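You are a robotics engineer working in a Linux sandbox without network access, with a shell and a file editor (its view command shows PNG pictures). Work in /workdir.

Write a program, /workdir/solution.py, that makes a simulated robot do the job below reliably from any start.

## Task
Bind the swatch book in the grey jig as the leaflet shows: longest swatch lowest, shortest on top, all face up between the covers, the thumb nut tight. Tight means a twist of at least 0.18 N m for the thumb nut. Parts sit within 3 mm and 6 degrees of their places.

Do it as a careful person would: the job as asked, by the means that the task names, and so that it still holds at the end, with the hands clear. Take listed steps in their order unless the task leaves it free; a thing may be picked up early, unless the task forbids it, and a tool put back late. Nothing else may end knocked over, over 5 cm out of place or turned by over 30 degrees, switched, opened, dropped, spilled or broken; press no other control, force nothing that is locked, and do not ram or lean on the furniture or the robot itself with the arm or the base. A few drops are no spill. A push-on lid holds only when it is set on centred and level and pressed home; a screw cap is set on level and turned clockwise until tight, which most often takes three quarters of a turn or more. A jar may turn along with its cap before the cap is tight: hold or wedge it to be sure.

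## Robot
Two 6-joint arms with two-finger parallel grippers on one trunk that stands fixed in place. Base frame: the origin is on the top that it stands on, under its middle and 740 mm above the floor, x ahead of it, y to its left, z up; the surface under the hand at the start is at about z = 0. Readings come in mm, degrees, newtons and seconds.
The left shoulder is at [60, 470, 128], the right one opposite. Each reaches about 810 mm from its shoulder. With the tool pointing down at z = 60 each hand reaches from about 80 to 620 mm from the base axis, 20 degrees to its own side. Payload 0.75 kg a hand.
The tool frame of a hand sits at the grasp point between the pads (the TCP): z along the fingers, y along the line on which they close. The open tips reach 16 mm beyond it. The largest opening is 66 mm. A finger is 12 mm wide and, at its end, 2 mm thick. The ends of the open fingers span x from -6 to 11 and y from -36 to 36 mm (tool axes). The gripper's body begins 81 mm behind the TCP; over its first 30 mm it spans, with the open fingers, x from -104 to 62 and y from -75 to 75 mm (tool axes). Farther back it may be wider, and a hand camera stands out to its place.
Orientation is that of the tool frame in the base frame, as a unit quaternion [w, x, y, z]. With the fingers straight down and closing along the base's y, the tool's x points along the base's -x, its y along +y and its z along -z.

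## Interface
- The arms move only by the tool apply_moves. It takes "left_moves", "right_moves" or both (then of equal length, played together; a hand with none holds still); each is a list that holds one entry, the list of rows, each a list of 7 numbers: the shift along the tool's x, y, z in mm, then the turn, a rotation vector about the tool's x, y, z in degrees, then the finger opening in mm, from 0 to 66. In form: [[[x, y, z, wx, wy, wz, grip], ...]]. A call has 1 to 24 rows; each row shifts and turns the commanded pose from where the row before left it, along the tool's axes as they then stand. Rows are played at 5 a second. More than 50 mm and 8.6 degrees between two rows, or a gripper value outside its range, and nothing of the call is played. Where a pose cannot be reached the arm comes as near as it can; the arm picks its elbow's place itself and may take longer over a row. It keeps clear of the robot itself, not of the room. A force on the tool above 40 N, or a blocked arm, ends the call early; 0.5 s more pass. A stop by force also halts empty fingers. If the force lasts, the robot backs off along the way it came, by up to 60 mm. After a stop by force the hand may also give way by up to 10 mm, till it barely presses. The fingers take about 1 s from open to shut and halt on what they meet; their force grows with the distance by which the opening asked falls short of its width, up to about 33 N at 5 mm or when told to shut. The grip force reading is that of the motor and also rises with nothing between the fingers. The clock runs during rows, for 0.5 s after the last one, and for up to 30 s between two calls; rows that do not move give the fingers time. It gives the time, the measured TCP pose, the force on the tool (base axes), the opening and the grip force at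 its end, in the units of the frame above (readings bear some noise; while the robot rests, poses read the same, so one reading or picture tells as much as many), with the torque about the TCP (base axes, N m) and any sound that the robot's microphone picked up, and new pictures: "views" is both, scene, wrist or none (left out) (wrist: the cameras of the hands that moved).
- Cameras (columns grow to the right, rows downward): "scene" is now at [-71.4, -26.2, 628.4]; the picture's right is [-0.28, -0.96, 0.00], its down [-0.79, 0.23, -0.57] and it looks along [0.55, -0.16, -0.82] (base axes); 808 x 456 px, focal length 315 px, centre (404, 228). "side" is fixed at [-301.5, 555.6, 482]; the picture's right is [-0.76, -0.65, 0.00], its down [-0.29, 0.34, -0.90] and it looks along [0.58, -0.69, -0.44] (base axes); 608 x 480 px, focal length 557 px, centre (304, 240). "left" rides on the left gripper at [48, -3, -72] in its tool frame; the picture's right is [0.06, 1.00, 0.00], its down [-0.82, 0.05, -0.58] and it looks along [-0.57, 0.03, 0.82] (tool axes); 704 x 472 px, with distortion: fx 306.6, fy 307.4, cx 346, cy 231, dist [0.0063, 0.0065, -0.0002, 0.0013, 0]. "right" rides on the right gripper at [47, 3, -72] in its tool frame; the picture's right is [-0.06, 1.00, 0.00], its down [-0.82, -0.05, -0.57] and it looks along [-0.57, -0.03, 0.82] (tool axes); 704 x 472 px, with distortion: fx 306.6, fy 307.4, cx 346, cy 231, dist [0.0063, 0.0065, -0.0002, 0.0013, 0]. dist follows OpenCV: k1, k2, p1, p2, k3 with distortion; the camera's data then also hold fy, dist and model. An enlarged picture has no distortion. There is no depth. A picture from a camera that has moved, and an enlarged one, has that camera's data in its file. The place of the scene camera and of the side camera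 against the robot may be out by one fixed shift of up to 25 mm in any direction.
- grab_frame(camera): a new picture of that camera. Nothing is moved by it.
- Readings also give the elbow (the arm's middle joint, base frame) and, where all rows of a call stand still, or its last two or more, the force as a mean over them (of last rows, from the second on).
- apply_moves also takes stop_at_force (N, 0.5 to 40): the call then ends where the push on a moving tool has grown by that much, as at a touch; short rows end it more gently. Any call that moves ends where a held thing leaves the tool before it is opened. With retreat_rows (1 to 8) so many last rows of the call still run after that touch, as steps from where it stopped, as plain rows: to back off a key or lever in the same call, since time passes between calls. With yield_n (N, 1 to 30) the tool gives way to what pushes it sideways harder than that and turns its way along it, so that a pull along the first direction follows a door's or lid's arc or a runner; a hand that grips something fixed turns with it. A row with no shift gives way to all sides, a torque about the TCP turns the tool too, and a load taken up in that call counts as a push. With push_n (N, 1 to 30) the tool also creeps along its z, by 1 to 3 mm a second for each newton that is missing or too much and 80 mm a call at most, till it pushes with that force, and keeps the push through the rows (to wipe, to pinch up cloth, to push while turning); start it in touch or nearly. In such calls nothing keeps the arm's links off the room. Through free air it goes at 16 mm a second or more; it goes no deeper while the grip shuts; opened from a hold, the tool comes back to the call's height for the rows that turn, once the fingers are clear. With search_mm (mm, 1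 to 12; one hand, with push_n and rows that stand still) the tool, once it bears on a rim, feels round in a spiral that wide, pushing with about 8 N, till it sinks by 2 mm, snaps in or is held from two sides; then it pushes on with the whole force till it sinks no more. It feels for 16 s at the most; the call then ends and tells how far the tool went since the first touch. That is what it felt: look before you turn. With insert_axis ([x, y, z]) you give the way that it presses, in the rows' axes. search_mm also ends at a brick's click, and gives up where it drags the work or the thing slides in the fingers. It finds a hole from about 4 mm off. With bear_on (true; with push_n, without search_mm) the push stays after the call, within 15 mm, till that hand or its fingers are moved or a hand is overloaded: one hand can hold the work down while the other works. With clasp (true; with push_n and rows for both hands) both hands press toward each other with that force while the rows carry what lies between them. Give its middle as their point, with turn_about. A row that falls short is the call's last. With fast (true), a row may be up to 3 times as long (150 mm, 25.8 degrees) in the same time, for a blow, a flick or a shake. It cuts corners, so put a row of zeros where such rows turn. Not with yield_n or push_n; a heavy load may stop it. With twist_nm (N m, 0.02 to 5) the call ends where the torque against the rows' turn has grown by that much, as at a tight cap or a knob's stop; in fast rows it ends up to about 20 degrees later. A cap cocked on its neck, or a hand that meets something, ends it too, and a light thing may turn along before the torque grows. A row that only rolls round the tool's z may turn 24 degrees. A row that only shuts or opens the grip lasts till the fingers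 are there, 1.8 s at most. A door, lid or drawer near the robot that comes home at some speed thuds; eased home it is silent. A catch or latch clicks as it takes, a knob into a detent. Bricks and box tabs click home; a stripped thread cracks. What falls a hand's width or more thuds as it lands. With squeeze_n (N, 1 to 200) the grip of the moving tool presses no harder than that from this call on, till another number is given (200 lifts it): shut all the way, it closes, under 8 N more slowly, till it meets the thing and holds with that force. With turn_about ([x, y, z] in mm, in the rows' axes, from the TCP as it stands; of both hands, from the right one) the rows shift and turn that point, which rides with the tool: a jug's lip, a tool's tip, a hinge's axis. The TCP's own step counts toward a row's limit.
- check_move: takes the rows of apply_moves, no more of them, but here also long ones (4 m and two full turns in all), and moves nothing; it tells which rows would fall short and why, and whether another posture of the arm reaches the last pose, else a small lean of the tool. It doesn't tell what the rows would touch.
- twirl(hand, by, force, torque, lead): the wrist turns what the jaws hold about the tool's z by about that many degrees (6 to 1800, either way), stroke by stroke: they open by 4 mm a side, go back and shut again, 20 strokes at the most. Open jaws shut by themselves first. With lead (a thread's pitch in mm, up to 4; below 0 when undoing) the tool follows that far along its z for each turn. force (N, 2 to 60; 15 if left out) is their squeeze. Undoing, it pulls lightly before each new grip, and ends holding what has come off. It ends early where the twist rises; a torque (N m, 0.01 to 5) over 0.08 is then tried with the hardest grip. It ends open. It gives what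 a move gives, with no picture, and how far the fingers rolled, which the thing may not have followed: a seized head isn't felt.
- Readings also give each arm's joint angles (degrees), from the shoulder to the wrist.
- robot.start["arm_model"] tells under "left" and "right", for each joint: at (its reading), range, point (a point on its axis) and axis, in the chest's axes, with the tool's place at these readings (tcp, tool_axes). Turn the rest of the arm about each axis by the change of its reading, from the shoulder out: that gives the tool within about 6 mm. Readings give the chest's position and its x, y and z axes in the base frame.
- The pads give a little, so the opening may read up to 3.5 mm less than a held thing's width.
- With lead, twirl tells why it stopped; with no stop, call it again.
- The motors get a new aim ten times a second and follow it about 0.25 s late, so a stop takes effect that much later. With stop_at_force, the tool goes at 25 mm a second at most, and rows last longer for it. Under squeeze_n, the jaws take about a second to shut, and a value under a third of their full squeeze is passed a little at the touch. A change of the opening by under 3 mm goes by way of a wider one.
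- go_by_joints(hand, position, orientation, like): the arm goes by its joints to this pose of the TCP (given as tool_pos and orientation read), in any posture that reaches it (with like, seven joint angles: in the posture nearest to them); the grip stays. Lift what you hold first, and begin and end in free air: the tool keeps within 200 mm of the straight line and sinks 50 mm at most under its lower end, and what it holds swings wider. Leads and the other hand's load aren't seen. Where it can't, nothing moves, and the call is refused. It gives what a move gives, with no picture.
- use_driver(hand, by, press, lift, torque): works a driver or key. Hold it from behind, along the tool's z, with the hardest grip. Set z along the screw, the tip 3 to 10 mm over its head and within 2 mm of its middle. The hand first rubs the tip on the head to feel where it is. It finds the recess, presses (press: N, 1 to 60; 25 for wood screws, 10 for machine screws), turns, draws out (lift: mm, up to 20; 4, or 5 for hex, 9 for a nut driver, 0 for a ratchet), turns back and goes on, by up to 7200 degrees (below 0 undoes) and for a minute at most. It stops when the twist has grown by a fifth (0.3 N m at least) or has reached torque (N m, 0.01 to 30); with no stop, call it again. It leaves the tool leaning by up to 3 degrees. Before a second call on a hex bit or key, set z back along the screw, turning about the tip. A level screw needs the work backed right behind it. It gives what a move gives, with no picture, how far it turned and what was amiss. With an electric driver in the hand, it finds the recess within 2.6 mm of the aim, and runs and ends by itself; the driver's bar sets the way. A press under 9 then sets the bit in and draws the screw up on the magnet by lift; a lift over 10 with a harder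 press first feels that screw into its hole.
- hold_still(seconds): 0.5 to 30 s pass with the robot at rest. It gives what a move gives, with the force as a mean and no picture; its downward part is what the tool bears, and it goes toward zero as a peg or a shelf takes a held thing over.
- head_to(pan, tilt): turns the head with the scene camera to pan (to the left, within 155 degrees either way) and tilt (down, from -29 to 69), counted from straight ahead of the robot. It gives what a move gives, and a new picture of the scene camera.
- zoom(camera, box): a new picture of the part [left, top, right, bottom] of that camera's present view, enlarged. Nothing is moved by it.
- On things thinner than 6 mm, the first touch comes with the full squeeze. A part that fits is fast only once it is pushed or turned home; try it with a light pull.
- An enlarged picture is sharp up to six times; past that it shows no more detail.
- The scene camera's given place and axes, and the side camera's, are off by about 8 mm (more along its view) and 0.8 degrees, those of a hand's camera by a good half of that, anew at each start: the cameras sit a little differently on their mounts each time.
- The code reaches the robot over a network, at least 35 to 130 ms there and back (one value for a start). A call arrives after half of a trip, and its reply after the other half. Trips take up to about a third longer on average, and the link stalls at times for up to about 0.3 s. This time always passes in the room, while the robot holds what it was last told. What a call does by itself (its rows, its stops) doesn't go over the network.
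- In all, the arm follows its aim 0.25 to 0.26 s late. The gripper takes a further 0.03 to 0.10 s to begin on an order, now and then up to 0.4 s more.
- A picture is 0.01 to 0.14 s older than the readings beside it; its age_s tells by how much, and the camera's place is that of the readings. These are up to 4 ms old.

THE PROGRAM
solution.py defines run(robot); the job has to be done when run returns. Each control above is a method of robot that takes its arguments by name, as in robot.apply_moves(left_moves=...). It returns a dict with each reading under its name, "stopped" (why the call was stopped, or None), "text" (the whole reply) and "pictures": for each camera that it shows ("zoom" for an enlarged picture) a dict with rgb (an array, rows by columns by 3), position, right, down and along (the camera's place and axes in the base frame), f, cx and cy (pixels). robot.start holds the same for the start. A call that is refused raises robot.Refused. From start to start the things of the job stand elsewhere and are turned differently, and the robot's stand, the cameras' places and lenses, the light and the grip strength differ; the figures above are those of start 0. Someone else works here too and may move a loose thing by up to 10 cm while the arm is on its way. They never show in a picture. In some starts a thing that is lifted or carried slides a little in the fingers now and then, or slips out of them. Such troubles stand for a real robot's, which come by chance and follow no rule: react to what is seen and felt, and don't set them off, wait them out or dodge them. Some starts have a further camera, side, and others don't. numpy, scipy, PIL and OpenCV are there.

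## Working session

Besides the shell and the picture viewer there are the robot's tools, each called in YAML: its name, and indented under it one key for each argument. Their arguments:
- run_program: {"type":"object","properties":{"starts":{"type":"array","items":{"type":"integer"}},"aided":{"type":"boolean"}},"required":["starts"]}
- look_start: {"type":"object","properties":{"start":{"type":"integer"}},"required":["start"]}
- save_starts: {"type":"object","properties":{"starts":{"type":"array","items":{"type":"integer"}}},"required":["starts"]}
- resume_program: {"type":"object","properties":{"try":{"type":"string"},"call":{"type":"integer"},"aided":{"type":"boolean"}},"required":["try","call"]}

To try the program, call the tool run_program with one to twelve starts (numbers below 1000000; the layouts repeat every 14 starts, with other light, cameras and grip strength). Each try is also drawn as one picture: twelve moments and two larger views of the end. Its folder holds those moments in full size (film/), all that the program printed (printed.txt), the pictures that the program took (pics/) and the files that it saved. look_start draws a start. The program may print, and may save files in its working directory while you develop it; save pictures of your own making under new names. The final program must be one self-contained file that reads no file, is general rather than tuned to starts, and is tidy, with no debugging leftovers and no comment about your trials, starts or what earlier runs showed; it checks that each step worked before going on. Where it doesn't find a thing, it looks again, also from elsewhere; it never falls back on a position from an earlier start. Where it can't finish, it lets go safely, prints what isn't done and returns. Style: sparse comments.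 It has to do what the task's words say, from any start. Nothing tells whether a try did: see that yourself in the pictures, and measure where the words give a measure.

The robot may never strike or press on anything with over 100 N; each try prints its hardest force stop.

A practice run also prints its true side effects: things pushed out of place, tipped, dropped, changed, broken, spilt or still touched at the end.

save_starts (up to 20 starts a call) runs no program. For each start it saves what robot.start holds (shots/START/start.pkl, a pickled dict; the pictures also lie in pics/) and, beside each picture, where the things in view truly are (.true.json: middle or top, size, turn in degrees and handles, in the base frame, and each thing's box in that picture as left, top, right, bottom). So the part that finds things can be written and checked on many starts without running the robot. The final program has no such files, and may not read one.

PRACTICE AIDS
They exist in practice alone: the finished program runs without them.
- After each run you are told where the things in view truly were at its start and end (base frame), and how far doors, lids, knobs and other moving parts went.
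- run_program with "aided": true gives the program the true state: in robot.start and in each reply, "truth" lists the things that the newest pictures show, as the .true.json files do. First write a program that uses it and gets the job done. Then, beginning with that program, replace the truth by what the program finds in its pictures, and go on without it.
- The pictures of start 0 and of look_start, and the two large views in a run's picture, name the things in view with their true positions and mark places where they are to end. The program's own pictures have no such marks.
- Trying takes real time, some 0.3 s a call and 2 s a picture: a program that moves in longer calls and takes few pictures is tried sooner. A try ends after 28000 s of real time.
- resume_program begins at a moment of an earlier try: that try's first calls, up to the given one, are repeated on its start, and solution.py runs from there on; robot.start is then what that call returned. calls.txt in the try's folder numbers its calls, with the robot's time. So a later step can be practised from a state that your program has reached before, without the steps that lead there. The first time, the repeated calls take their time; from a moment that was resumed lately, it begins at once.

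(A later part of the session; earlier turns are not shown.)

```bash
cd /workdir/runs; sed -n 12,147p 029_start4/log.txt | cut -c1-260
```

```text
add ['back cover'] call 19 t 50
way_for ['back cover'] call 19 t 50
   way left (20, True)
  #18 add/look_for back cover [407.5 202.9  18.5  -1.    2.8  93.5] d [-8.1  7.3 -1.1 -3.5  3.9 -1.9] sup [1.0, 0.94, 1.0]
seize ['left', 'back cover'] call 23 t 68
  #19 add/seize back cover [404.8 206.4  23.3  -0.3  -0.1  95.3] d [-0.7  4.8 -0.4 -0.3  0.2  1.8] sup [1.0, 0.89, 0.0]
    sink add/seize True -0.5,-0.6,8.1 0.1,-0.6,3.8 -0.0,-0.3,1.9 -0.1,-0.3,0.6 rot [-0.  -0.  -0.1] F [2.4, -2.3, 1.2] elbow 60
  #20 add/seize back cover [404.5 207.   23.8  -0.2   0.1  95.6] d [ 0.5  0.1  0.3 -0.   0.2  0.3] sup [1.0, 0.89, 0.0]
    sink add/seize True 1.8,-1.6,10.1 -1.5,1.2,4.9 -0.5,1.3,1.3 -0.6,1.1,-0.4 0.7,-0.6,-1.4 -1.3,0.4,-2.3 0.1,0.6,-2.3 rot [ 0.5 -0.1 -0. ] F [-0.7, 0.6, 0.8] elbow 61
hover ['left'] call 38 t 87
  #21 hover/see_held back cover [334.2 -33.5  75.9  -0.1  -0.1   1.3] d [ 0.8 -0.1 -0.3 -0.2  0.1 -0. ] sup [0.99, 0.89, 0.0]
  #22 update_jig/fit_jig jig_shape [380.8 -29.8  -3.4  -0.1  -0.    1.7] d [ 0.2  1.6  0.5 -0.1 -0.   0.1] sup [0.0, 0.9]
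  #23 hover/see_held back cover [376.7 -28.9  93.8   0.    0.1   1.6] d [ 0.  -0.  -0.   0.1  0.  -0. ] sup [1.0, 0.89, 0.0]
    sink put_in/hover True -1.6,0.9,13.2 0.1,-0.3,10.3 0.4,-0.4,4.0 -0.1,0.4,-0.8 rot [-0.  -0.1  0.1] F [0.3, 0.6, 0.9] elbow 52
    sink add/put_in True -0.1,0.4,24.3 0.4,0.1,18.1 0.5,0.1,9.2 -0.7,-0.1,3.9 -0.1,-0.5,2.9 -0.2,-0.8,-1.8 rot [-0.3 -0.  -0.2] F [0.5, -2.2, 2.6] elbow 56
  #24 put_in/see_held back cover [378.  -30.4  53.7  -0.3  -0.2   1.4] d [ 0.1  0.   0.1 -0.  -0.1 -0. ] sup [0.99, 0.89, 0.0]
lower ['left'] call 53 t 106
    sink settle/lower True -1.3,-0.6,30.1 0.5,-0.2,23.6 0.2,0.1,15.6 -0.0,0.3,7.3 -0.1,0.2,2.5 -0.2,0.4,0.2 rot [-0.4 -0.4  0. ] F [-2.7, 4.5, 2.6] elbow 59
  #25 lower/see_held back cover [379.  -29.5  22.2  -0.4   0.9   1.7] d [ 0.1 -0.  -1.4  0.   1.3 -0. ] sup [0.96, 0.89, 0.0]
    mv lower/nudge miss [-0.5 -0.8  0.4] F [-4.1, 9.2, -0.7] w 52.9 part [ 3.6 -0.6 25.9 -0.2  1.  -0.1]
inspect ['left', 'back cover'] call 61 t 114
  #26 see_jig/fit_jig jig_shape [383.1 -29.8  -3.4   0.1  -0.3   1.9] d [ 2.3 -0.1 -0.1  0.2 -0.3  0.2] sup [0.97, 0.94]
  #27 settle/inspect back cover [383.2 -29.6  20.8   0.    0.4   1.1] d [ 0.5  0.4 -0.3  0.1  0.4 -0.8] sup [1.0, 0.89]
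  #28 inspect/see_post tip_shape [381.9 -29.8  71.   -0.    0.    1.9] d [-0.8  0.3 -0.  -0.   0.   0. ] sup [0.89]
   IN JIG [ 0.5  0.4 24.7  0.1  0.4 -0.8] want z 25.0 post [-0.8  0.3]
seize ['left', 'back cover'] call 64 t 118
  #29 settle/seize back cover [382.6 -31.7  21.4  -0.3   0.4   1.1] d [-0.6 -2.1  0.6 -0.4  0.1 -0. ] sup [1.0, 0.89, 0.0]
    sink settle/seize True 0.1,-0.7,6.9 -0.3,0.0,2.6 1.2,-0.8,2.0 0.3,-0.2,0.6 rot [0.1 0.3 0.3] F [0.0, -2.1, 2.2] elbow 55
  #30 settle/seize back cover [383.5 -31.1  22.4  -0.1  -0.1   1.3] d [ 0.5  0.3  0.5 -0.1 -0.1  0.2] sup [1.0, 0.89, 0.0]
    sink settle/seize True -0.4,-0.6,10.4 -0.4,0.4,6.1 -0.5,0.0,2.2 -0.4,0.1,-0.7 rot [ 0.5  0.5 -0.2] F [-0.6, 1.4, 1.6] elbow 56
    mv add/settle miss [-1.7 -0.9 -2.1] F [-0.2, -0.1, -3.4] w 53.0 part [-2.1 -0.9 33.3  0.1  0.4 -0.1]
lower ['left'] call 76 t 132
    sink settle/lower False -0.6,-0.9,6.3 0.9,-1.1,7.4 0.0,-0.3,2.2 -0.4,-0.2,1.6 -0.5,-0.2,1.4 -0.3,-0.4,1.3 -0.3,-0.2,1.0 -0.4,-0.2,1.0 0.3,-0.3,1.3 -1.4,-0.2,2.2 rot [ 0.2 -0.2  0.2] F [-3.4, 7.7, -1.3] elbow 55
  #31 lower/see_held back cover [379.2 -30.2  25.3   0.6   0.4   2.1] d [-0.3  0.2  0.1  0.2  0.6  0.1] sup [0.99, 0.89, 0.0]
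    mv lower/nudge miss [-2.3 -0.8  0.6] F [-4.7, 9.3, 0.0] w 53.0 part [ 1.6 -0.7 29.7  0.7  0.5  0.2]
inspect ['left', 'back cover'] call 88 t 144
  #32 see_jig/fit_jig jig_shape [382.2 -29.6  -3.2   0.3  -0.3   1.8] d [-0.4  0.4  0.7  0.3 -0.3 -0.1] sup [1.0, 0.92]
  #33 settle/inspect back cover [383.4 -29.1  21.3  -0.    0.1   1.8] d [ 1.6  0.9  0.2 -0.   0.1 -0. ] sup [1.0, 0.89]
  #34 inspect/see_post tip_shape [383.3 -29.1  71.2  -0.   -0.    1.8] d [ 2.   0.8  0.  -0.  -0.   0. ] sup [0.91]
   IN JIG [ 1.6  0.9 25.2 -0.   0.1 -0. ] want z 25.0 post [1.6 0.9]
add ['176 mm swatch'] call 92 t 148
way_for ['176 mm swatch'] call 92 t 148
   way right (0, True)
  #35 add/look_for 176 mm swatch [ 315.4 -281.1   20.5   -0.1   -0.5   -4.5] d [ 1.  -1.6 -0.3 -0.1 -0.5 -2.5] sup [0.99, 1.0, 0.9, 1.0]
seize ['right', '176 mm swatch'] call 95 t 158
  #36 add/seize 176 mm swatch [ 315.4 -279.4   20.9    0.3   -0.8   -4.4] d [ 0.9  1.6  1.6  0.3 -0.8  0.1] sup [0.98, 0.72, 0.0, 1.0]
    sink add/seize True 0.2,-0.3,7.1 -1.2,-0.1,3.9 0.0,-0.5,0.2 rot [-0.1 -0.   0.2] F [0.1, 0.1, 1.7] elbow 132
  #37 add/seize 176 mm swatch [ 315.  -279.1   20.3   -0.5    0.2   -4.4] d [ 0.1  0.4 -0.1 -0.5  0.2 -0. ] sup [0.98, 1.0, 0.0, 1.0]
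    sink add/seize True 0.0,-1.0,10.3 0.6,0.0,6.2 -0.8,0.4,3.6 -0.2,-0.3,0.3 rot [ 1.  -0.5 -0. ] F [0.2, 1.8, 2.4] elbow 133
hover ['right'] call 106 t 173
  #38 hover/see_held 176 mm swatch [325.8 -44.6  80.5  -0.1   0.1  -2.4] d [ 0.2 -0.8  1.  -0.1  0.2 -0.5] sup [0.98, 1.0, 0.0, 1.0]
  #39 update_jig/fit_jig jig_shape [371.6 -46.4   0.8   0.    0.   -1.9] d [-0.4 -0.1  0.1  0.   0.  -0. ] sup [0.0, 1.0]
  #40 hover/see_post tip_shape [374.8 -45.8  75.8   0.    0.   -1.9] d [ 2.4  0.3  0.  -0.   0.   0. ] sup [0.64]
  #41 hover/see_held 176 mm swatch [372.3 -45.4  95.3  -0.2   0.8  -1.7] d [ 0.2  0.  -0.2  0.   0.4  0. ] sup [1.0, 1.0, 0.0, 1.0]
    sink put_in/hover True -0.9,0.2,11.5 1.7,0.6,9.1 1.0,-0.3,4.5 -0.9,0.2,-0.4 -0.9,-0.1,-0.7 1.0,-0.4,-0.9 -0.9,-2.0,-1.9 rot [-0.7  0.8  0. ] F [-1.2, -1.2, 0.0] elbow 73
    sink add/put_in True -0.9,-2.0,9.1 -0.0,1.2,7.5 -0.1,1.3,3.6 -0.1,0.8,0.2 rot [-0.   0.7  0.3] F [0.2, 1.9, 1.3] elbow 74
  #42 put_in/see_held 176 mm swatch [373.2 -44.4  73.4   0.1   0.3  -1.6] d [-0.2  0.   0.2 -0.  -0.3 -0. ] sup [0.98, 1.0, 0.0, 0.96]
lower ['right'] call 121 t 190
    sink settle/lower True 1.9,1.9,40.0 1.3,-0.8,34.0 1.2,0.1,23.8 -0.2,0.1,14.6 -0.4,0.2,7.4 -0.0,0.1,3.6 0.5,0.2,1.9 -0.1,0.1,0.4 rot [-0.3  0.7 -0. ] F [1.1, 1.2, 3.7] elbow 78
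  #43 lower/see_held 176 mm swatch [371.5 -46.   36.1   0.   -2.4  -1.9] d [-0.1 -0.   2.5  0.2 -3.2 -0. ] sup [0.98, 0.89, 0.0, 0.82]
inspect ['right', '176 mm swatch'] call 130 t 200
  #44 see_jig/fit_jig jig_shape [372.  -46.2   0.7  -0.   -0.   -1.9] d [ 0.4  0.2 -0.1 -0.  -0.  -0. ] sup [1.0, 1.0]
  #45 settle/inspect 176 mm swatch [371.2 -46.9  30.5   0.1  -0.1  -1.9] d [-0.7 -0.7  0.7  0.1 -0.1  0.1] sup [1.0, 0.89, 0.0, 0.89]
  #46 inspect/see_post tip_shape [371.5 -47.   75.6  -0.    0.   -1.9] d [-1.2 -1.3 -0.  -0.   0.  -0. ] sup [0.84]
   IN JIG [-0.7 -0.7 29.8  0.1 -0.1  0.1] want z 29.17 post [-0.4 -0.9]
add ['164 mm swatch'] call 134 t 204
way_for ['164 mm swatch'] call 134 t 204
   way left (20, True)
  #47 add/look_for 164 mm swatch [264.7 272.6  19.6  -0.2   0.2  24.2] d [-7.1  3.2 -1.9 -0.2  0.3  2.2] sup [1.0, 1.0, 0.95, 1.0]
seize ['left', '164 mm swatch'] call 137 t 214
  #48 add/seize 164 mm swatch [268.2 280.4  18.7  -0.   -1.1  26.4] d [ 5.7  5.3 -1.4 -0.2 -1.1  2.1] sup [0.97, 1.0, 0.0, 1.0]
    sink add/seize True -1.1,-1.9,7.3 -0.1,-0.7,4.2 0.8,-0.0,1.6 -0.1,-0.1,-0.5 rot [ 0.4 -0.2  0.2] F [-0.9, -1.2, 1.4] elbow 133
  #49 add/seize 164 mm swatch [268.6 280.8  19.   -0.   -0.4  26.7] d [ 1.4 -0.   1.2 -0.1 -0.4  0.3] sup [1.0, 1.0, 0.0, 1.0]
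    sink add/seize True -1.5,-1.2,8.4 -0.2,-0.1,5.8 0.6,0.4,3.1 0.4,0.6,0.1 rot [ 0.6 -0.1  0.2] F [0.9, 0.1, 1.8] elbow 134
hover ['left'] call 149 t 230
  #50 hover/see_held 164 mm swatch [338.2 -31.7  76.   -0.1  -0.2   1.7] d [ 1.3  0.4  0.9 -0.3  0.1  0.2] sup [0.86, 1.0, 0.0, 1.0]
  #51 update_jig/fit_jig jig_shape [382.7 -30.3  -2.   -0.3  -0.    1.9] d [ 0.9 -0.3  1.9 -0.3  0.   0.1] sup [0.0, 0.93]
  #52 hover/see_post tip_shape [376.4 -32.   73.   -0.3  -0.    1.9] d [-6.1 -1.4 -0.   0.   0.   0. ] sup [0.74]
  #53 hover/see_held 164 mm swatch [382.  -32.   94.5  -0.2   0.1   1.6] d [-0. -0. -0. -0.  0. -0.] sup [1.0, 1.0, 0.0, 1.0]
    sink put_in/hover True -0.3,-1.1,13.5 1.1,-1.0,6.4 0.7,0.1,3.1 0.9,0.1,1.3 -1.2,0.5,-2.2 -0.3,0.8,-2.1 -0.2,0.6,-2.4 0.4,0.5,-2.2 rot [ 0.5  0.2 -0. ] F [1.5, -3.7, 1.5] elbow 44
    sink add/put_in True 0.4,0.5,8.8 0.6,-0.9,5.3 0.7,-0.8,5.0 1.0,-1.2,3.7 0.8,-0.4,1.8 0.9,-0.3,0.5 rot [-0.3  0.1  0.3] F [1.9, -7.0, 6.6] elbow 46
  #54 put_in/see_held 164 mm swatch [382.5 -31.1  75.5  -0.2  -6.1   2.1] d [-0.4  0.   5.   0.1 -6.2 -0. ] sup [0.89, 1.0, 0.0, 1.0]
hover ['left'] call 168 t 253
  #55 hover/see_held 164 mm swatch [335.3 -31.8  77.8  -0.3   0.6   2.2] d [-0.4 -0.1  0.5  0.   0.6  0.3] sup [0.81, 1.0, 0.0, 1.0]
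  #56 update_jig/fit_jig jig_shape [380.9 -33.5  -2.9  -0.1  -0.1   1.8] d [-1.9 -3.1 -0.9  0.2 -0.1 -0.1] sup [0.0, 1.0]
  #57 hover/see_post tip_shape [380.9 -32.9  72.1  -0.1  -0.1   1.8] d [ 0.3  0.9  0.  -0.  -0.  -0. ] sup [0.91]
  #58 hover/see_held 164 mm swatch [381.  -33.2  92.6  -0.4  -0.7   1.5] d [ 0.2  0.  -0.2 -0.3 -0.7 -0.3] sup [0.94, 1.0, 0.0, 1.0]
    sink put_in/hover True 0.1,-0.3,12.5 0.8,-0.8,8.2 0.3,0.5,1.5 0.3,0.6,1.5 0.4,0.6,1.6 -1.1,0.1,0.7 -0.9,0.6,-0.3 -0.0,1.2,-1.4 -0.1,2.1,-1.0 rot [ 0.1 -0.2  0.1] F [-1.7, 4.6, -2.1] elbow 37
    sink add/put_in False -0.1,2.2,10.0 0.3,0.4,8.0 0.6,0.0,7.9 0.9,-0.3,7.7 0.8,0.4,7.8 rot [-0.9 -0.6  0.1] F [0.9, -1.9, -1.9] elbow 39
  #59 put_in/see_held 164 mm swatch [381.5 -32.6  76.9  -0.7  -0.9   1.8] d [-0.1 -0.   0.1  0.3 -0.2 -0. ] sup [0.95, 1.0, 0.0, 1.0]
hover ['left'] call 186 t 272
  #60 hover/see_held 164 mm swatch [334.3 -33.8  76.9   0.2   0.6   1.9] d [-0.2 -0.   0.2  0.   0.6  0.3] sup [0.76, 1.0, 0.0, 1.0]
  #61 update_jig/fit_jig jig_shape [380.4 -33.6  -2.6  -0.   -0.1   1.8] d [-0.5 -0.1  0.3  0.1 -0.  -0.1] sup [0.0, 1.0]
  #62 hover/see_post tip_shape [381.1 -33.5  72.4  -0.   -0.1   1.8] d [ 0.8 -0.2  0.  -0.  -0.  -0. ] sup [0.93]
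  #63 hover/see_held 164 mm swatch [380.4 -33.3  93.4   0.3  -0.4   1.7] d [ 0.2 -0.1 -0.2  0.3 -0.5 -0.3] sup [0.94, 0.72, 0.0, 1.0]
    sink put_in/hover True -0.7,0.2,13.0 1.0,0.2,6.3 0.5,-0.5,1.4 0.2,0.8,0.5 0.2,0.8,0.6 -0.3,0.5,0.7 -0.6,0.3,0.8 rot [ 0.  -0.2 -0.1] F [-3.0, 3.9, -2.6] elbow 37
    sink add/put_in False -0.6,0.3,11.8 0.9,-2.2,9.4 1.2,-1.7,7.1 0.0,-0.3,4.7 -0.1,-0.2,4.4 -0.4,1.0,4.6 rot [-0.5 -0.4  0.2] F [-2.2, 3.0, -2.9] elbow 40
  #64 put_in/see_held 164 mm swatch [380.3 -32.2  74.1  -0.6  -0.7   1.8] d [-0.1  0.1  0.  -0.1 -0.2 -0. ] sup [0.91, 1.0, 0.0, 1.0]
hover ['left'] call 203 t 290
  #65 hover/see_held 164 mm swatch [335.  -34.7  78.7  -0.2  -0.3   1.7] d [-0.1 -0.   0.1 -0.2  0.   0. ] sup [0.9, 1.0, 0.0, 1.0]
  #66 update_jig/fit_jig jig_shape [380.3 -33.9  -2.6  -0.   -0.1   1.8] d [-0.1 -0.3  0.  -0.  -0.  -0. ] sup [0.0, 1.0]
  #67 hover/see_post tip_shape [381.3 -32.6  72.4  -0.   -0.1   1.8] d [ 0.8  1.2  0.  -0.  -0.  -0. ] sup [0.89]
  #68 hover/see_held 164 mm swatch [381.1 -33.   93.5   0.    0.    2. ] d [ 0.1  0.  -0.1 -0.1  0.1 -0. ] sup [0.95, 0.83, 0.0, 1.0]
    sink put_in/hover True -0.2,-0.4,13.1 0.3,-0.9,9.8 -0.9,1.9,-1.5 -1.0,2.5,-1.4 -0.2,1.1,-0.8 0.5,-0.5,3.8 0.2,-0.1,-3.1 rot [0.1 0.1 0.1] F [5.0, -11.0, 1.6] elbow 36
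    sink add/put_in False 0.2,-0.1,7.9 0.6,-0.3,7.2 0.6,-0.4,6.9 0.7,-0.6,6.9 -0.0,0.0,6.5 rot [-0.2  0.1  0. ] F [-3.2, 4.5, -2.4] elbow 37
  #69 put_in/see_held 164 mm swatch [381.  -32.4  76.3  -0.   -0.2   1.8] d [ 0.1 -0.  -0.   0.2 -0.2 -0. ] sup [1.0, 1.0, 0.0, 1.0]
PRINT Trying again: the 164 mm swatch does not go in
recover [] call 219 t 308
set_aside ['left'] call 219 t 308
  #70 set_aside/see_held 164 mm swatch [335.7 -35.4  89.9   0.2  -0.2   1.7] d [-0.  -0.   0.1  0.1  0.1  0.1] sup [0.94, 1.0, 0.0, 1.0]
    sink recover/set_aside True 1.1,1.1,20.3 0.6,-0.3,11.1 0.6,-0.5,5.3 0.4,0.7,2.5 0.6,0.8,0.3 rot [-0.2  0.2  0. ] F [-0.1, 0.6, 1.4] elbow 77
   SPOT [ 126.5 -125.5    4.     0.     0.   -80. ]
way_for ['164 mm swatch'] call 228 t 323
   way right (0, True)
  #71 add/look_for 164 mm swatch [ 115.  -116.8    4.3   -0.5   -1.1  -83.7] d [ -4.8 -14.4  -0.5   0.3  -1.   -3.7] sup [0.98, 1.0, 0.94, 1.0]
seize ['right', '164 mm swatch'] call 233 t 338
  #72 add/seize 164 mm swatch [ 117.9 -116.7    3.4    0.2    1.3  -83.8] d [ 2.1  3.5  0.9 -0.6  1.  -0. ] sup [0.95, 1.0, 0.0, 1.0]
    sink add/seize True 2.5,-0.0,7.3 1.5,-0.8,3.8 -0.2,-0.2,0.8 rot [-0.1  0.7 -0.1] F [-0.7, 0.3, 1.1] elbow 108
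  #73 add/seize 164 mm swatch [ 118.8 -117.4    4.5   -0.1    0.   -83.8] d [ 0.1  0.3  0.4 -0.1 -0.  -0. ] sup [0.95, 1.0, 0.0, 1.0]
    sink add/seize False -1.0,-1.0,10.7 0.7,0.7,6.0 0.9,-0.8,2.1 -0.3,0.4,1.4 -0.2,0.4,1.4 -0.1,0.4,1.4 -0.2,0.4,1.4 -0.2,0.4,1.4 0.0,0.5,1.2 0.0,0.5,1.2 0.0,0.5,1.2 0.0,0.5,1.2 -0.1,0.4,1.3 rot [ 0.5  0.5 -0. ] F [-2.1, 0.0, 4.4] elbow 109
hover ['right'] call 254 t 363
  #74 hover/see_held 164 mm swatch [325.4 -42.7  81.   -0.3   0.7  -1.7] d [-1.8  0.2  0.5 -0.6  0.7  0.3] sup [0.98, 1.0, 0.0, 1.0]
  #75 update_jig/fit_jig jig_shape [371.9 -46.4   0.7  -0.   -0.   -1.9] d [-0.  -0.2  0.1 -0.  -0.   0. ] sup [1.0, 1.0]
  #76 hover/see_post tip_shape [372.6 -45.5  75.7  -0.   -0.   -1.9] d [ 0.1  0.2  0.  -0.   0.  -0. ] sup [1.0]
  #77 hover/see_held 164 mm swatch [372.8 -45.9  97.7  -0.2   0.4  -1.7] d [ 0.  -0.1 -0.  -0.   0.3  0. ] sup [0.96, 1.0, 0.0, 1.0]
    sink put_in/hover True 0.2,-0.4,14.1 1.5,1.0,7.7 0.4,0.9,4.5 0.4,0.3,0.8 rot [-0.1  0.4  0.2] F [1.0, 1.3, 1.4] elbow 70
    sink add/put_in True 0.4,0.3,11.8 -0.6,0.1,5.6 -0.5,-0.5,2.6 -0.1,-0.4,-0.2 rot [-0.3  0.7 -0.3] F [-0.7, 0.1, 2.1] elbow 72
  #78 put_in/see_held 164 mm swatch [372.5 -45.7  72.7  -0.4   0.5  -2.2] d [-0.1  0.   0.1 -0.  -0.3 -0.1] sup [0.98, 1.0, 0.0, 1.0]
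lower ['right'] call 266 t 379
    sink settle/lower True 0.8,0.6,37.2 0.9,0.7,29.4 0.3,-0.1,20.7 0.2,0.3,11.7 -0.5,0.4,5.3 -0.2,0.2,2.3 -0.3,-0.0,0.4 rot [-0.2  0.4  0. ] F [0.7, 1.6, 1.4] elbow 76
  #79 lower/see_held 164 mm swatch [372.1 -45.8  35.7  -0.1   0.5  -1.9] d [ 0.2  0.  -0.1  0.1  0.1  0. ] sup [1.0, 0.89, 0.0, 0.86]
inspect ['right', '164 mm swatch'] call 274 t 387
  #80 see_jig/fit_jig jig_shape [371.8 -46.3   0.8  -0.   -0.   -1.9] d [-0.1  0.   0.1  0.  -0.   0. ] sup [1.0, 1.0]
  #81 settle/inspect 164 mm swatch [371.7 -47.2  34.7   0.2  -0.1  -1.8] d [-0.1 -0.9  0.5  0.2 -0.1  0.1] sup [1.0, 0.89, 0.0, 0.89]
  #82 inspect/see_post tip_shape [372.  -46.6  75.8  -0.    0.   -1.9] d [-0.1 -0.7 -0.  -0.   0.   0. ] sup [0.95]
   IN JIG [-0.1 -0.9 33.9  0.2 -0.1  0.1] want z 33.34 post [ 0.2 -0.3]
```

```bash
cd /workdir/dev; diff <(cat src_028/*.py) <(cat src/*.py) | cut -c1-200 | head -330
```

```text
2a3
> from contextlib import suppress
309c310
<         start = search(shot, guess, self.shape, spread, gaps=(5, 4, 3, 2)) if max(spread[:3]) > 6 else guess
---
>         start = search(shot, guess, self.shape, spread, gaps=(5, 4, 3, 2)) if max(spread) > 6 else guess
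325c326
<         return heel @ twist([0, 0, 0, 0, -pitch, 0]) @ DOWN @ shift(*-TIPS[0])
---
>         return heel @ twist([0, 0, 0, 0, -pitch, 0]) @ DOWN @ shift(*-TIPS[int(pitch < 0)])
355c356
<         return shift(0.8, 0, 4.5 - self.thickness + FINGER_TIP) @ DOWN
---
>         return shift(0.8, 0, 5.5 - self.thickness + FINGER_TIP) @ DOWN
358,359c359,360
< BACK, NUT = Card('back cover', 186, 5, eyelet=False), Nut()
< CARDS = [BACK, *(Card('%d mm swatch' % length, length, 4) for length in range(176, 91, -12)), Card('front cover', 78, 5)]
---
> BACK, FRONT, NUT = Card('back cover', 186, 5, eyelet=False), Card('front cover', 78, 5), Nut()
> CARDS = [BACK, *(Card('%d mm swatch' % length, length, 4) for length in range(176, 91, -12)), FRONT]
362a364,368
> def over(jig, pose):
>     x, y, _ = (inv(jig) @ pose)[:3, 3]
>     return -190 < x < 50 and abs(y) < 45
> 
> 
603c609
<     """Scene pictures joined into one view straight down, a pixel to the millimetre at the cards' height."""
---
>     """Scene pictures joined into one view straight down, a pixel to the millimetre at the given height."""
605c611
<     NEAR, FAR, WIDE, LEVEL = 40, 660, 660, 20
---
>     NEAR, FAR, WIDE = 40, 660, 660
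607,608c613,614
<     def __init__(self, shots):
<         eye = shots[0].pose[:3, 3]
---
>     def __init__(self, shots, level=RAIL_TOP):
>         self.level, eye = level, shots[0].pose[:3, 3]
610c616
<         ground = np.stack([x, y, np.full(x.shape, self.LEVEL)], -1)
---
>         ground = np.stack([x, y, np.full(x.shape, level)], -1)
616c622
<         super().__init__({'rgb': total / weights, 'position': eye, 'f': eye[2] - self.LEVEL,
---
>         super().__init__({'rgb': total / weights, 'position': eye, 'f': eye[2] - level,
625,626c631,632
<         level = np.array([self.FAR - uv[1], self.WIDE - uv[0], self.LEVEL])
<         return shift(*(eye + (level - eye) * (eye[2] - z) / self.f[0]), yaw)
---
>         ray = np.array([self.FAR - uv[1], self.WIDE - uv[0], self.level]) - eye
>         return shift(*(eye + ray * (eye[2] - z) / self.f[0]), yaw)
628c634
<     def peaks(self, response, count):
---
>     def peaks(self, response, least, count):
630c636
<         v, u = np.nonzero((response == cv2.dilate(response, np.ones((21, 21)))) & (response > 0))
---
>         v, u = np.nonzero((response == cv2.dilate(response, np.ones((21, 21)))) & (response > least))
641,642c647
<                 for flip in (0, 180):
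<                     yield self.place(middle, z, flip - angle - 90 * (a > b))
---
>                 yield [self.place(middle, z, flip - angle - 90 * (a > b)) for flip in (0, 180)]
647c652
<                 for middle in self.strips(dark, 61, 16000, 10)]
---
>                 for ways in self.strips(dark, 61, 16000, 10) for middle in ways]
651c656,661
<         """Poses of the long teal card, first those with a brass post at their head."""
---
>         """Poses of long teal cards, each with its head at the end that shows the brass post best."""
>         def post(fit):
>             line = np.outer(range(15, 46, 3), [0, 0, 1])
>             return max(brassiness(self.colour(fit.pose @ twist([0, 0, 0, roll, 0, 0]), line) / self.table)
>                        for roll in range(-45, 46, 3))
> 
654,661c664,666
<         found = []
<         for middle in self.strips(teal, 19, 4300, self.LEVEL):
<             fit = locate(self, middle @ inv(BACK.middle), BACK.shape, [6, 6, 3, 12, 2, 3])
<             post = [self.colour(fit.pose @ twist([0, 0, 0, roll, 0, 0]), np.outer(range(15, 46, 3), [0, 0, 1]))
<                     for roll in range(-45, 46, 3)]
<             if fit.support() > 0.55:
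<                 found.append((max(brassiness(colour / self.table) for colour in post), fit.pose))
<         return [pose for _, pose in sorted(found, key=lambda item: -item[0])]
---
>         fits = [max((locate(self, middle @ inv(BACK.middle), BACK.shape, [6, 6, 3, 12, 2, 3]) for middle in ways), key=post)
>                 for ways in self.strips(teal, 19, 4300, self.level)]
>         return [fit.pose for fit in sorted(fits, key=post, reverse=True) if fit.support() > 0.55]
667c672
<         origin, grid = self.place(spot, self.LEVEL), block(xs, ys, [0])
---
>         origin, grid = self.place(spot, self.level), block(xs, ys, [0])
690c695
<         return [(length, pose) for merit, pose, length in map(self.card_at, self.peaks(response, 24)) if merit > 4]
---
>         return [(length, pose) for merit, pose, length in map(self.card_at, self.peaks(response, 1.8, 24)) if merit > 4]
698,699c703
<         return [self.place((u, v), NUT.thickness / 2) @ shift(z=NUT.thickness / 2)
<                 for u, v in self.peaks(response, 3) if response[v, u] > 0.35]
---
>         return [self.place(uv, NUT.thickness / 2) @ shift(z=NUT.thickness / 2) for uv in self.peaks(response, 0.35, 3)]
791c795
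<     def see(self, part, guess, spread, shot=None):
---
>     def see(self, part, guess, spread, shot=None, wider=None):
794c798,800
<         if not part.shown_by(fit):
---
>         if part.shown_by(fit):
>             return fit
>         if wider is None:
796c802
<         return fit
---
>         return self.see(part, guess, wider, shot)
801,802c807
<     def see_held(self, spread):
<         """Measures how the held part sits in the fingers, and returns the picture."""
---
>     def check_hold(self):
804a810,813
> 
>     def see_held(self, spread):
>         """Measures how the held part sits in the fingers, and returns the picture."""
>         self.check_hold()
806,809c815
<         try:
<             fit = self.see(self.part, self.pose @ self.held, spread, shot)
<         except Trouble:
<             fit = self.see(self.part, self.pose @ self.held, [8, 2, 7, 3, 8, 2], shot)
---
>         fit = self.see(self.part, self.pose @ self.held, spread, shot, wider=[8, 2, 7, 3, 8, 2])
813c819
<     def seize(self, part, pose, pitch=0):
---
>     def seize(self, part, pose, pitch):
815c821
<         grasp = part.grasp(pitch, np.clip(pose[2, 3] - part.thickness - 5, 0, 1.5))
---
>         grasp = part.grasp(pitch, -0.5 if over(self.jig, pose) else np.clip(pose[2, 3] - part.thickness - 5, 0, 1.5))
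817c823
<         pose = self.see(part, pose, [4, 4, 4, 1.5, 1.5, 1.5]).pose
---
>         pose = self.see(part, pose, [4, 4, 4, 1.5, 1.5, 1.5], wider=[8, 8, 10, 4, 4, 3]).pose
829a836,840
>     def feel(self):
>         """Feels the held part onto what lies under it, then touches down anew to leave the hand without a load."""
>         if self.play(self.pause(6), push_n=5, search_mm=4) and self.play([[0, 0, 3, 0, 0, 0, 0]] * 2, stop_at_force=1):
>             self.resume()
> 
838a850
>     LOOKOUTS = [(0, 0, 0), (15, 0, 25), (-15, 10, -10)]
858c870
<                 uv = scene.pixels(np.eye(4), block(xs, ys, [Plan.LEVEL]))
---
>                 uv = scene.pixels(np.eye(4), block(xs, ys, [RAIL_TOP]))
869c881,884
<         self.cards = self.plan.find_cards()
---
>         self.cards = [(length, pose) for length, pose in self.plan.find_cards() if not over(self.jig, pose)]
>         if self.height > RAIL_TOP:
>             self.cards += [(length, pose) for length, pose in Plan(shots, self.height).find_cards()
>                            if over(self.jig, pose) and norm((pose - self.jig)[:2, 3]) > 12]
903c918
<             places = [pose for pose in self.plan.find_nuts() if self.nut is None or norm((pose - self.nut)[:2, 3]) < 250]
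---
>             places = [pose for pose in self.plan.find_nuts() if self.nut is None or norm((pose - self.nut)[:2, 3]) < 300]
906c921
<                       if abs(length - part.length) < 18 and norm((pose - self.jig)[:2, 3]) > 45]
---
>                       if abs(length - part.length) < 18]
917c932
<     def ease_at(self, hand, part, pose, pitch=0):
---
>     def ease_at(self, hand, part, pose, pitch):
925,938c940,955
<         """The hand to take a part with, and whether that hand reaches the jig with it too."""
<         def ease(hand):
<             if hand.pitch is None:
<                 return 0
<             return min(self.ease_at(hand, part, pose, hand.pitch), self.ease_at_jig(hand, part, hand.pitch))
< 
<         hand = max(self.hands, key=ease)
<         if ease(hand) > 24:
<             return hand, True
<         return max(self.hands, key=lambda hand: self.ease_at(hand, part, pose)), False
< 
<     def fetch(self, part, guess):
<         """Picks a part up. Returns the hand, and whether it can go on to the jig."""
<         hand, direct = self.way_for(part, guess)
---
>         """The hand and its pitch to take a part with, and whether it reaches the jig that way too."""
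>         ways = []
>         for hand in self.hands:
>             for pitch in (0, 10, 20, 30, -15):
>                 ease = self.ease_at(hand, part, pose, pitch)
>                 onward = min(ease, self.ease_at_jig(hand, part, pitch)) if hand.pitch is not None else 0
>                 direct = onward > 24 and 0 <= pitch <= 20
>                 ease = onward if direct else ease
>                 if ease:
>                     ways.append((100 * direct + min(ease, 42) + 0.05 * ease - 0.5 * abs(pitch), hand, pitch, direct))
>         if not ways:
>             raise Trouble('the %s is out of reach' % part.name)
>         return max(ways, key=lambda way: way[0])[1:]
> 
>     def look_for(self, hand, part, place, looks):
>         """The part's pose as the hand's camera shows it, from another side on each new look."""
940,943c957,962
<         guess = self.facing(hand, part, hand.offset @ guess)
<         hand.travel(hand.within_reach(levelled(guess) @ part.lookout))
<         fit = hand.see(part, guess, [18, 18, 5 if part is NUT else 10, 2.5, 2.5, 4])
<         if part is not NUT and not part.is_whole_in(fit):
---
>         guess = self.facing(hand, part, hand.offset @ place)
>         hand.travel(hand.within_reach(levelled(guess) @ shift(*self.LOOKOUTS[looks % len(self.LOOKOUTS)]) @ part.lookout))
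>         fit = hand.see(part, guess, [18, 18, 5 if part is NUT else 10, 2.5, 2.5, 4], wider=[22, 22, 18, 10, 8, 6])
>         if part is NUT:
>             return fit.pose
>         if not part.is_whole_in(fit):
945,948c964
<         pose = hand.level_on(fit.pose) if part is not NUT and tilt_of(fit.pose) < 4 else fit.pose
<         hand.seize(part, pose, hand.pitch if direct else 0)
<         hand.rise(self.CRUISE)
<         return hand, direct
---
>         return hand.level_on(fit.pose) if tilt_of(fit.pose) < 4 else fit.pose
953c969,971
<         hand.see_held([2, 2, 2, 2, 3, 1.5])
---
>         with suppress(Trouble):
>             hand.see_held([2, 2, 2, 2, 3, 1.5])
>         hand.check_hold()
977a996,999
>     def threaded(self, hand):
>         *aside, bottom = self.carried(hand)
>         return norm(aside - self.post) < 7 and bottom < (WALL_TOP - 3 if hand.part is BACK else POST_TOP - 2.5)
> 
982,992c1004,1005
<     def line_up(self, hand, x, y, bottom):
<         """Holds the part level at this place, measuring it anew after each correction. Returns the last picture."""
<         hand.lean = hand.jig_lean
<         if hand.miss(self.carrying(hand, x, y, bottom)) > 60:
<             hand.travel(self.carrying(hand, x, y, max(bottom, POST_TOP + 16)))
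<         for _ in range(4):
<             hand.goto(self.carrying(hand, x, y, bottom))
<             shot = hand.see_held([3, 1, 2, 2, 3, 1])
<             if hand.miss(self.carrying(hand, x, y, bottom)) < 3.5:
<                 break
<         return shot
---
>     def nudge(self, hand, forward):
>         hand.move(shift(*forward * hand.jig[:3, 0]) @ hand.pose, step=8, learn=False)
997,998c1010,1012
<         if fit.support() > 0.75 and fit.outline.seen.mean() > 0.45:
<             self.post = (inv(hand.jig) @ fit.pose)[:2, 3]
---
>         x, y = (inv(hand.jig) @ fit.pose)[:2, 3]
>         if fit.support() > 0.75 and fit.outline.seen.mean() > 0.45 and -4.5 < x < 2.2 and abs(y) < 2.5:
>             self.post = np.array([x, y])
1001,1002c1015,1024
<         """Measures the held part and the post in one picture, then holds the hole right over the tip."""
<         shot = self.line_up(hand, -self.STAND_OFF, 0, POST_TOP)
---
>         """Measures the held part and the jig in one picture, then holds the part right over its place."""
>         hand.lean = hand.jig_lean
>         if hand.miss(self.carrying(hand, -self.STAND_OFF, 0, POST_TOP)) > 60:
>             hand.travel(self.carrying(hand, -self.STAND_OFF, 0, POST_TOP + 16))
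>         self.fitter = hand
>         for _ in range(4):
>             hand.goto(self.carrying(hand, -self.STAND_OFF, 0, POST_TOP))
>             shot = hand.see_held([3, 1, 2, 2, 3, 1])
>             if hand.miss(self.carrying(hand, -self.STAND_OFF, 0, POST_TOP)) < 3.5:
>                 break
1005,1006c1027,1030
<         self.see_post(hand, shot)
<         hand.goto(*(self.carrying(hand, x, self.post[1], POST_TOP + 18) for x in (-self.STAND_OFF, self.post[0])), within=4)
---
>         if hand.part is not BACK:
>             self.see_post(hand, shot)
>         x, y = (-2.5, 0) if hand.part is BACK else self.post
>         hand.goto(*(self.carrying(hand, along, y, POST_TOP + 18) for along in (-self.STAND_OFF, x)), within=4)
1008c1032,1033
<         self.bring_down(hand, self.post, POST_TOP + 4, within=0.6)
---
>         self.bring_down(hand, (x, y), POST_TOP + 4, within=0.6)
>         return x, y
1010,1018c1035,1039
<     def thread(self, hand):
<         """Brings the held part's hole down over the post's tip. The nut, which has little play, feels its way."""
<         for _ in range(5):
<             self.hover(hand)
<             if hand.part is NUT:
<                 hand.play(hand.pause(6), push_n=5, search_mm=4)
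<                 hand.resume()
<             else:
<                 self.bring_down(hand, self.post, POST_TOP - 7, within=3)
---
>     def put_in(self, hand):
>         """Brings the held part down over the post's tip, or the back cover between the walls."""
>         for _ in range(4):
>             place = self.hover(hand)
>             self.bring_down(hand, place, WALL_TOP - 9 if hand.part is BACK else POST_TOP - 7, within=3, press=8)
1020c1041,1044
<             if self.carried(hand)[2] < POST_TOP - 2.5:
---
>             if hand.part is NUT and not self.threaded(hand):
>                 hand.feel()
>                 hand.see_held([1, 0.5, 2.5, 1, 4, 1])
>             if self.threaded(hand):
1022,1031c1046,1047
<             hand.goto(*(self.carrying(hand, x, 0, POST_TOP + 14) for x in (0, -self.STAND_OFF)), within=6)
<         raise Trouble('the %s does not go onto the post' % hand.part.name)
< 
<     def put_in(self, hand):
<         if hand.part is BACK:
<             self.line_up(hand, -0.7, 0, POST_TOP + 20)
<             self.bring_down(hand, [-0.7, 0], POST_TOP - 5)
<         else:
<             self.thread(hand)
<         self.fitter = hand
---
>             hand.goto(shift(z=15) @ hand.pose, self.carrying(hand, -self.STAND_OFF, 0, POST_TOP + 14), within=6)
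>         raise Trouble('the %s does not go in' % hand.part.name)
1036c1052
<         for back in (0.7, 1.7, 0, 2.5):
```

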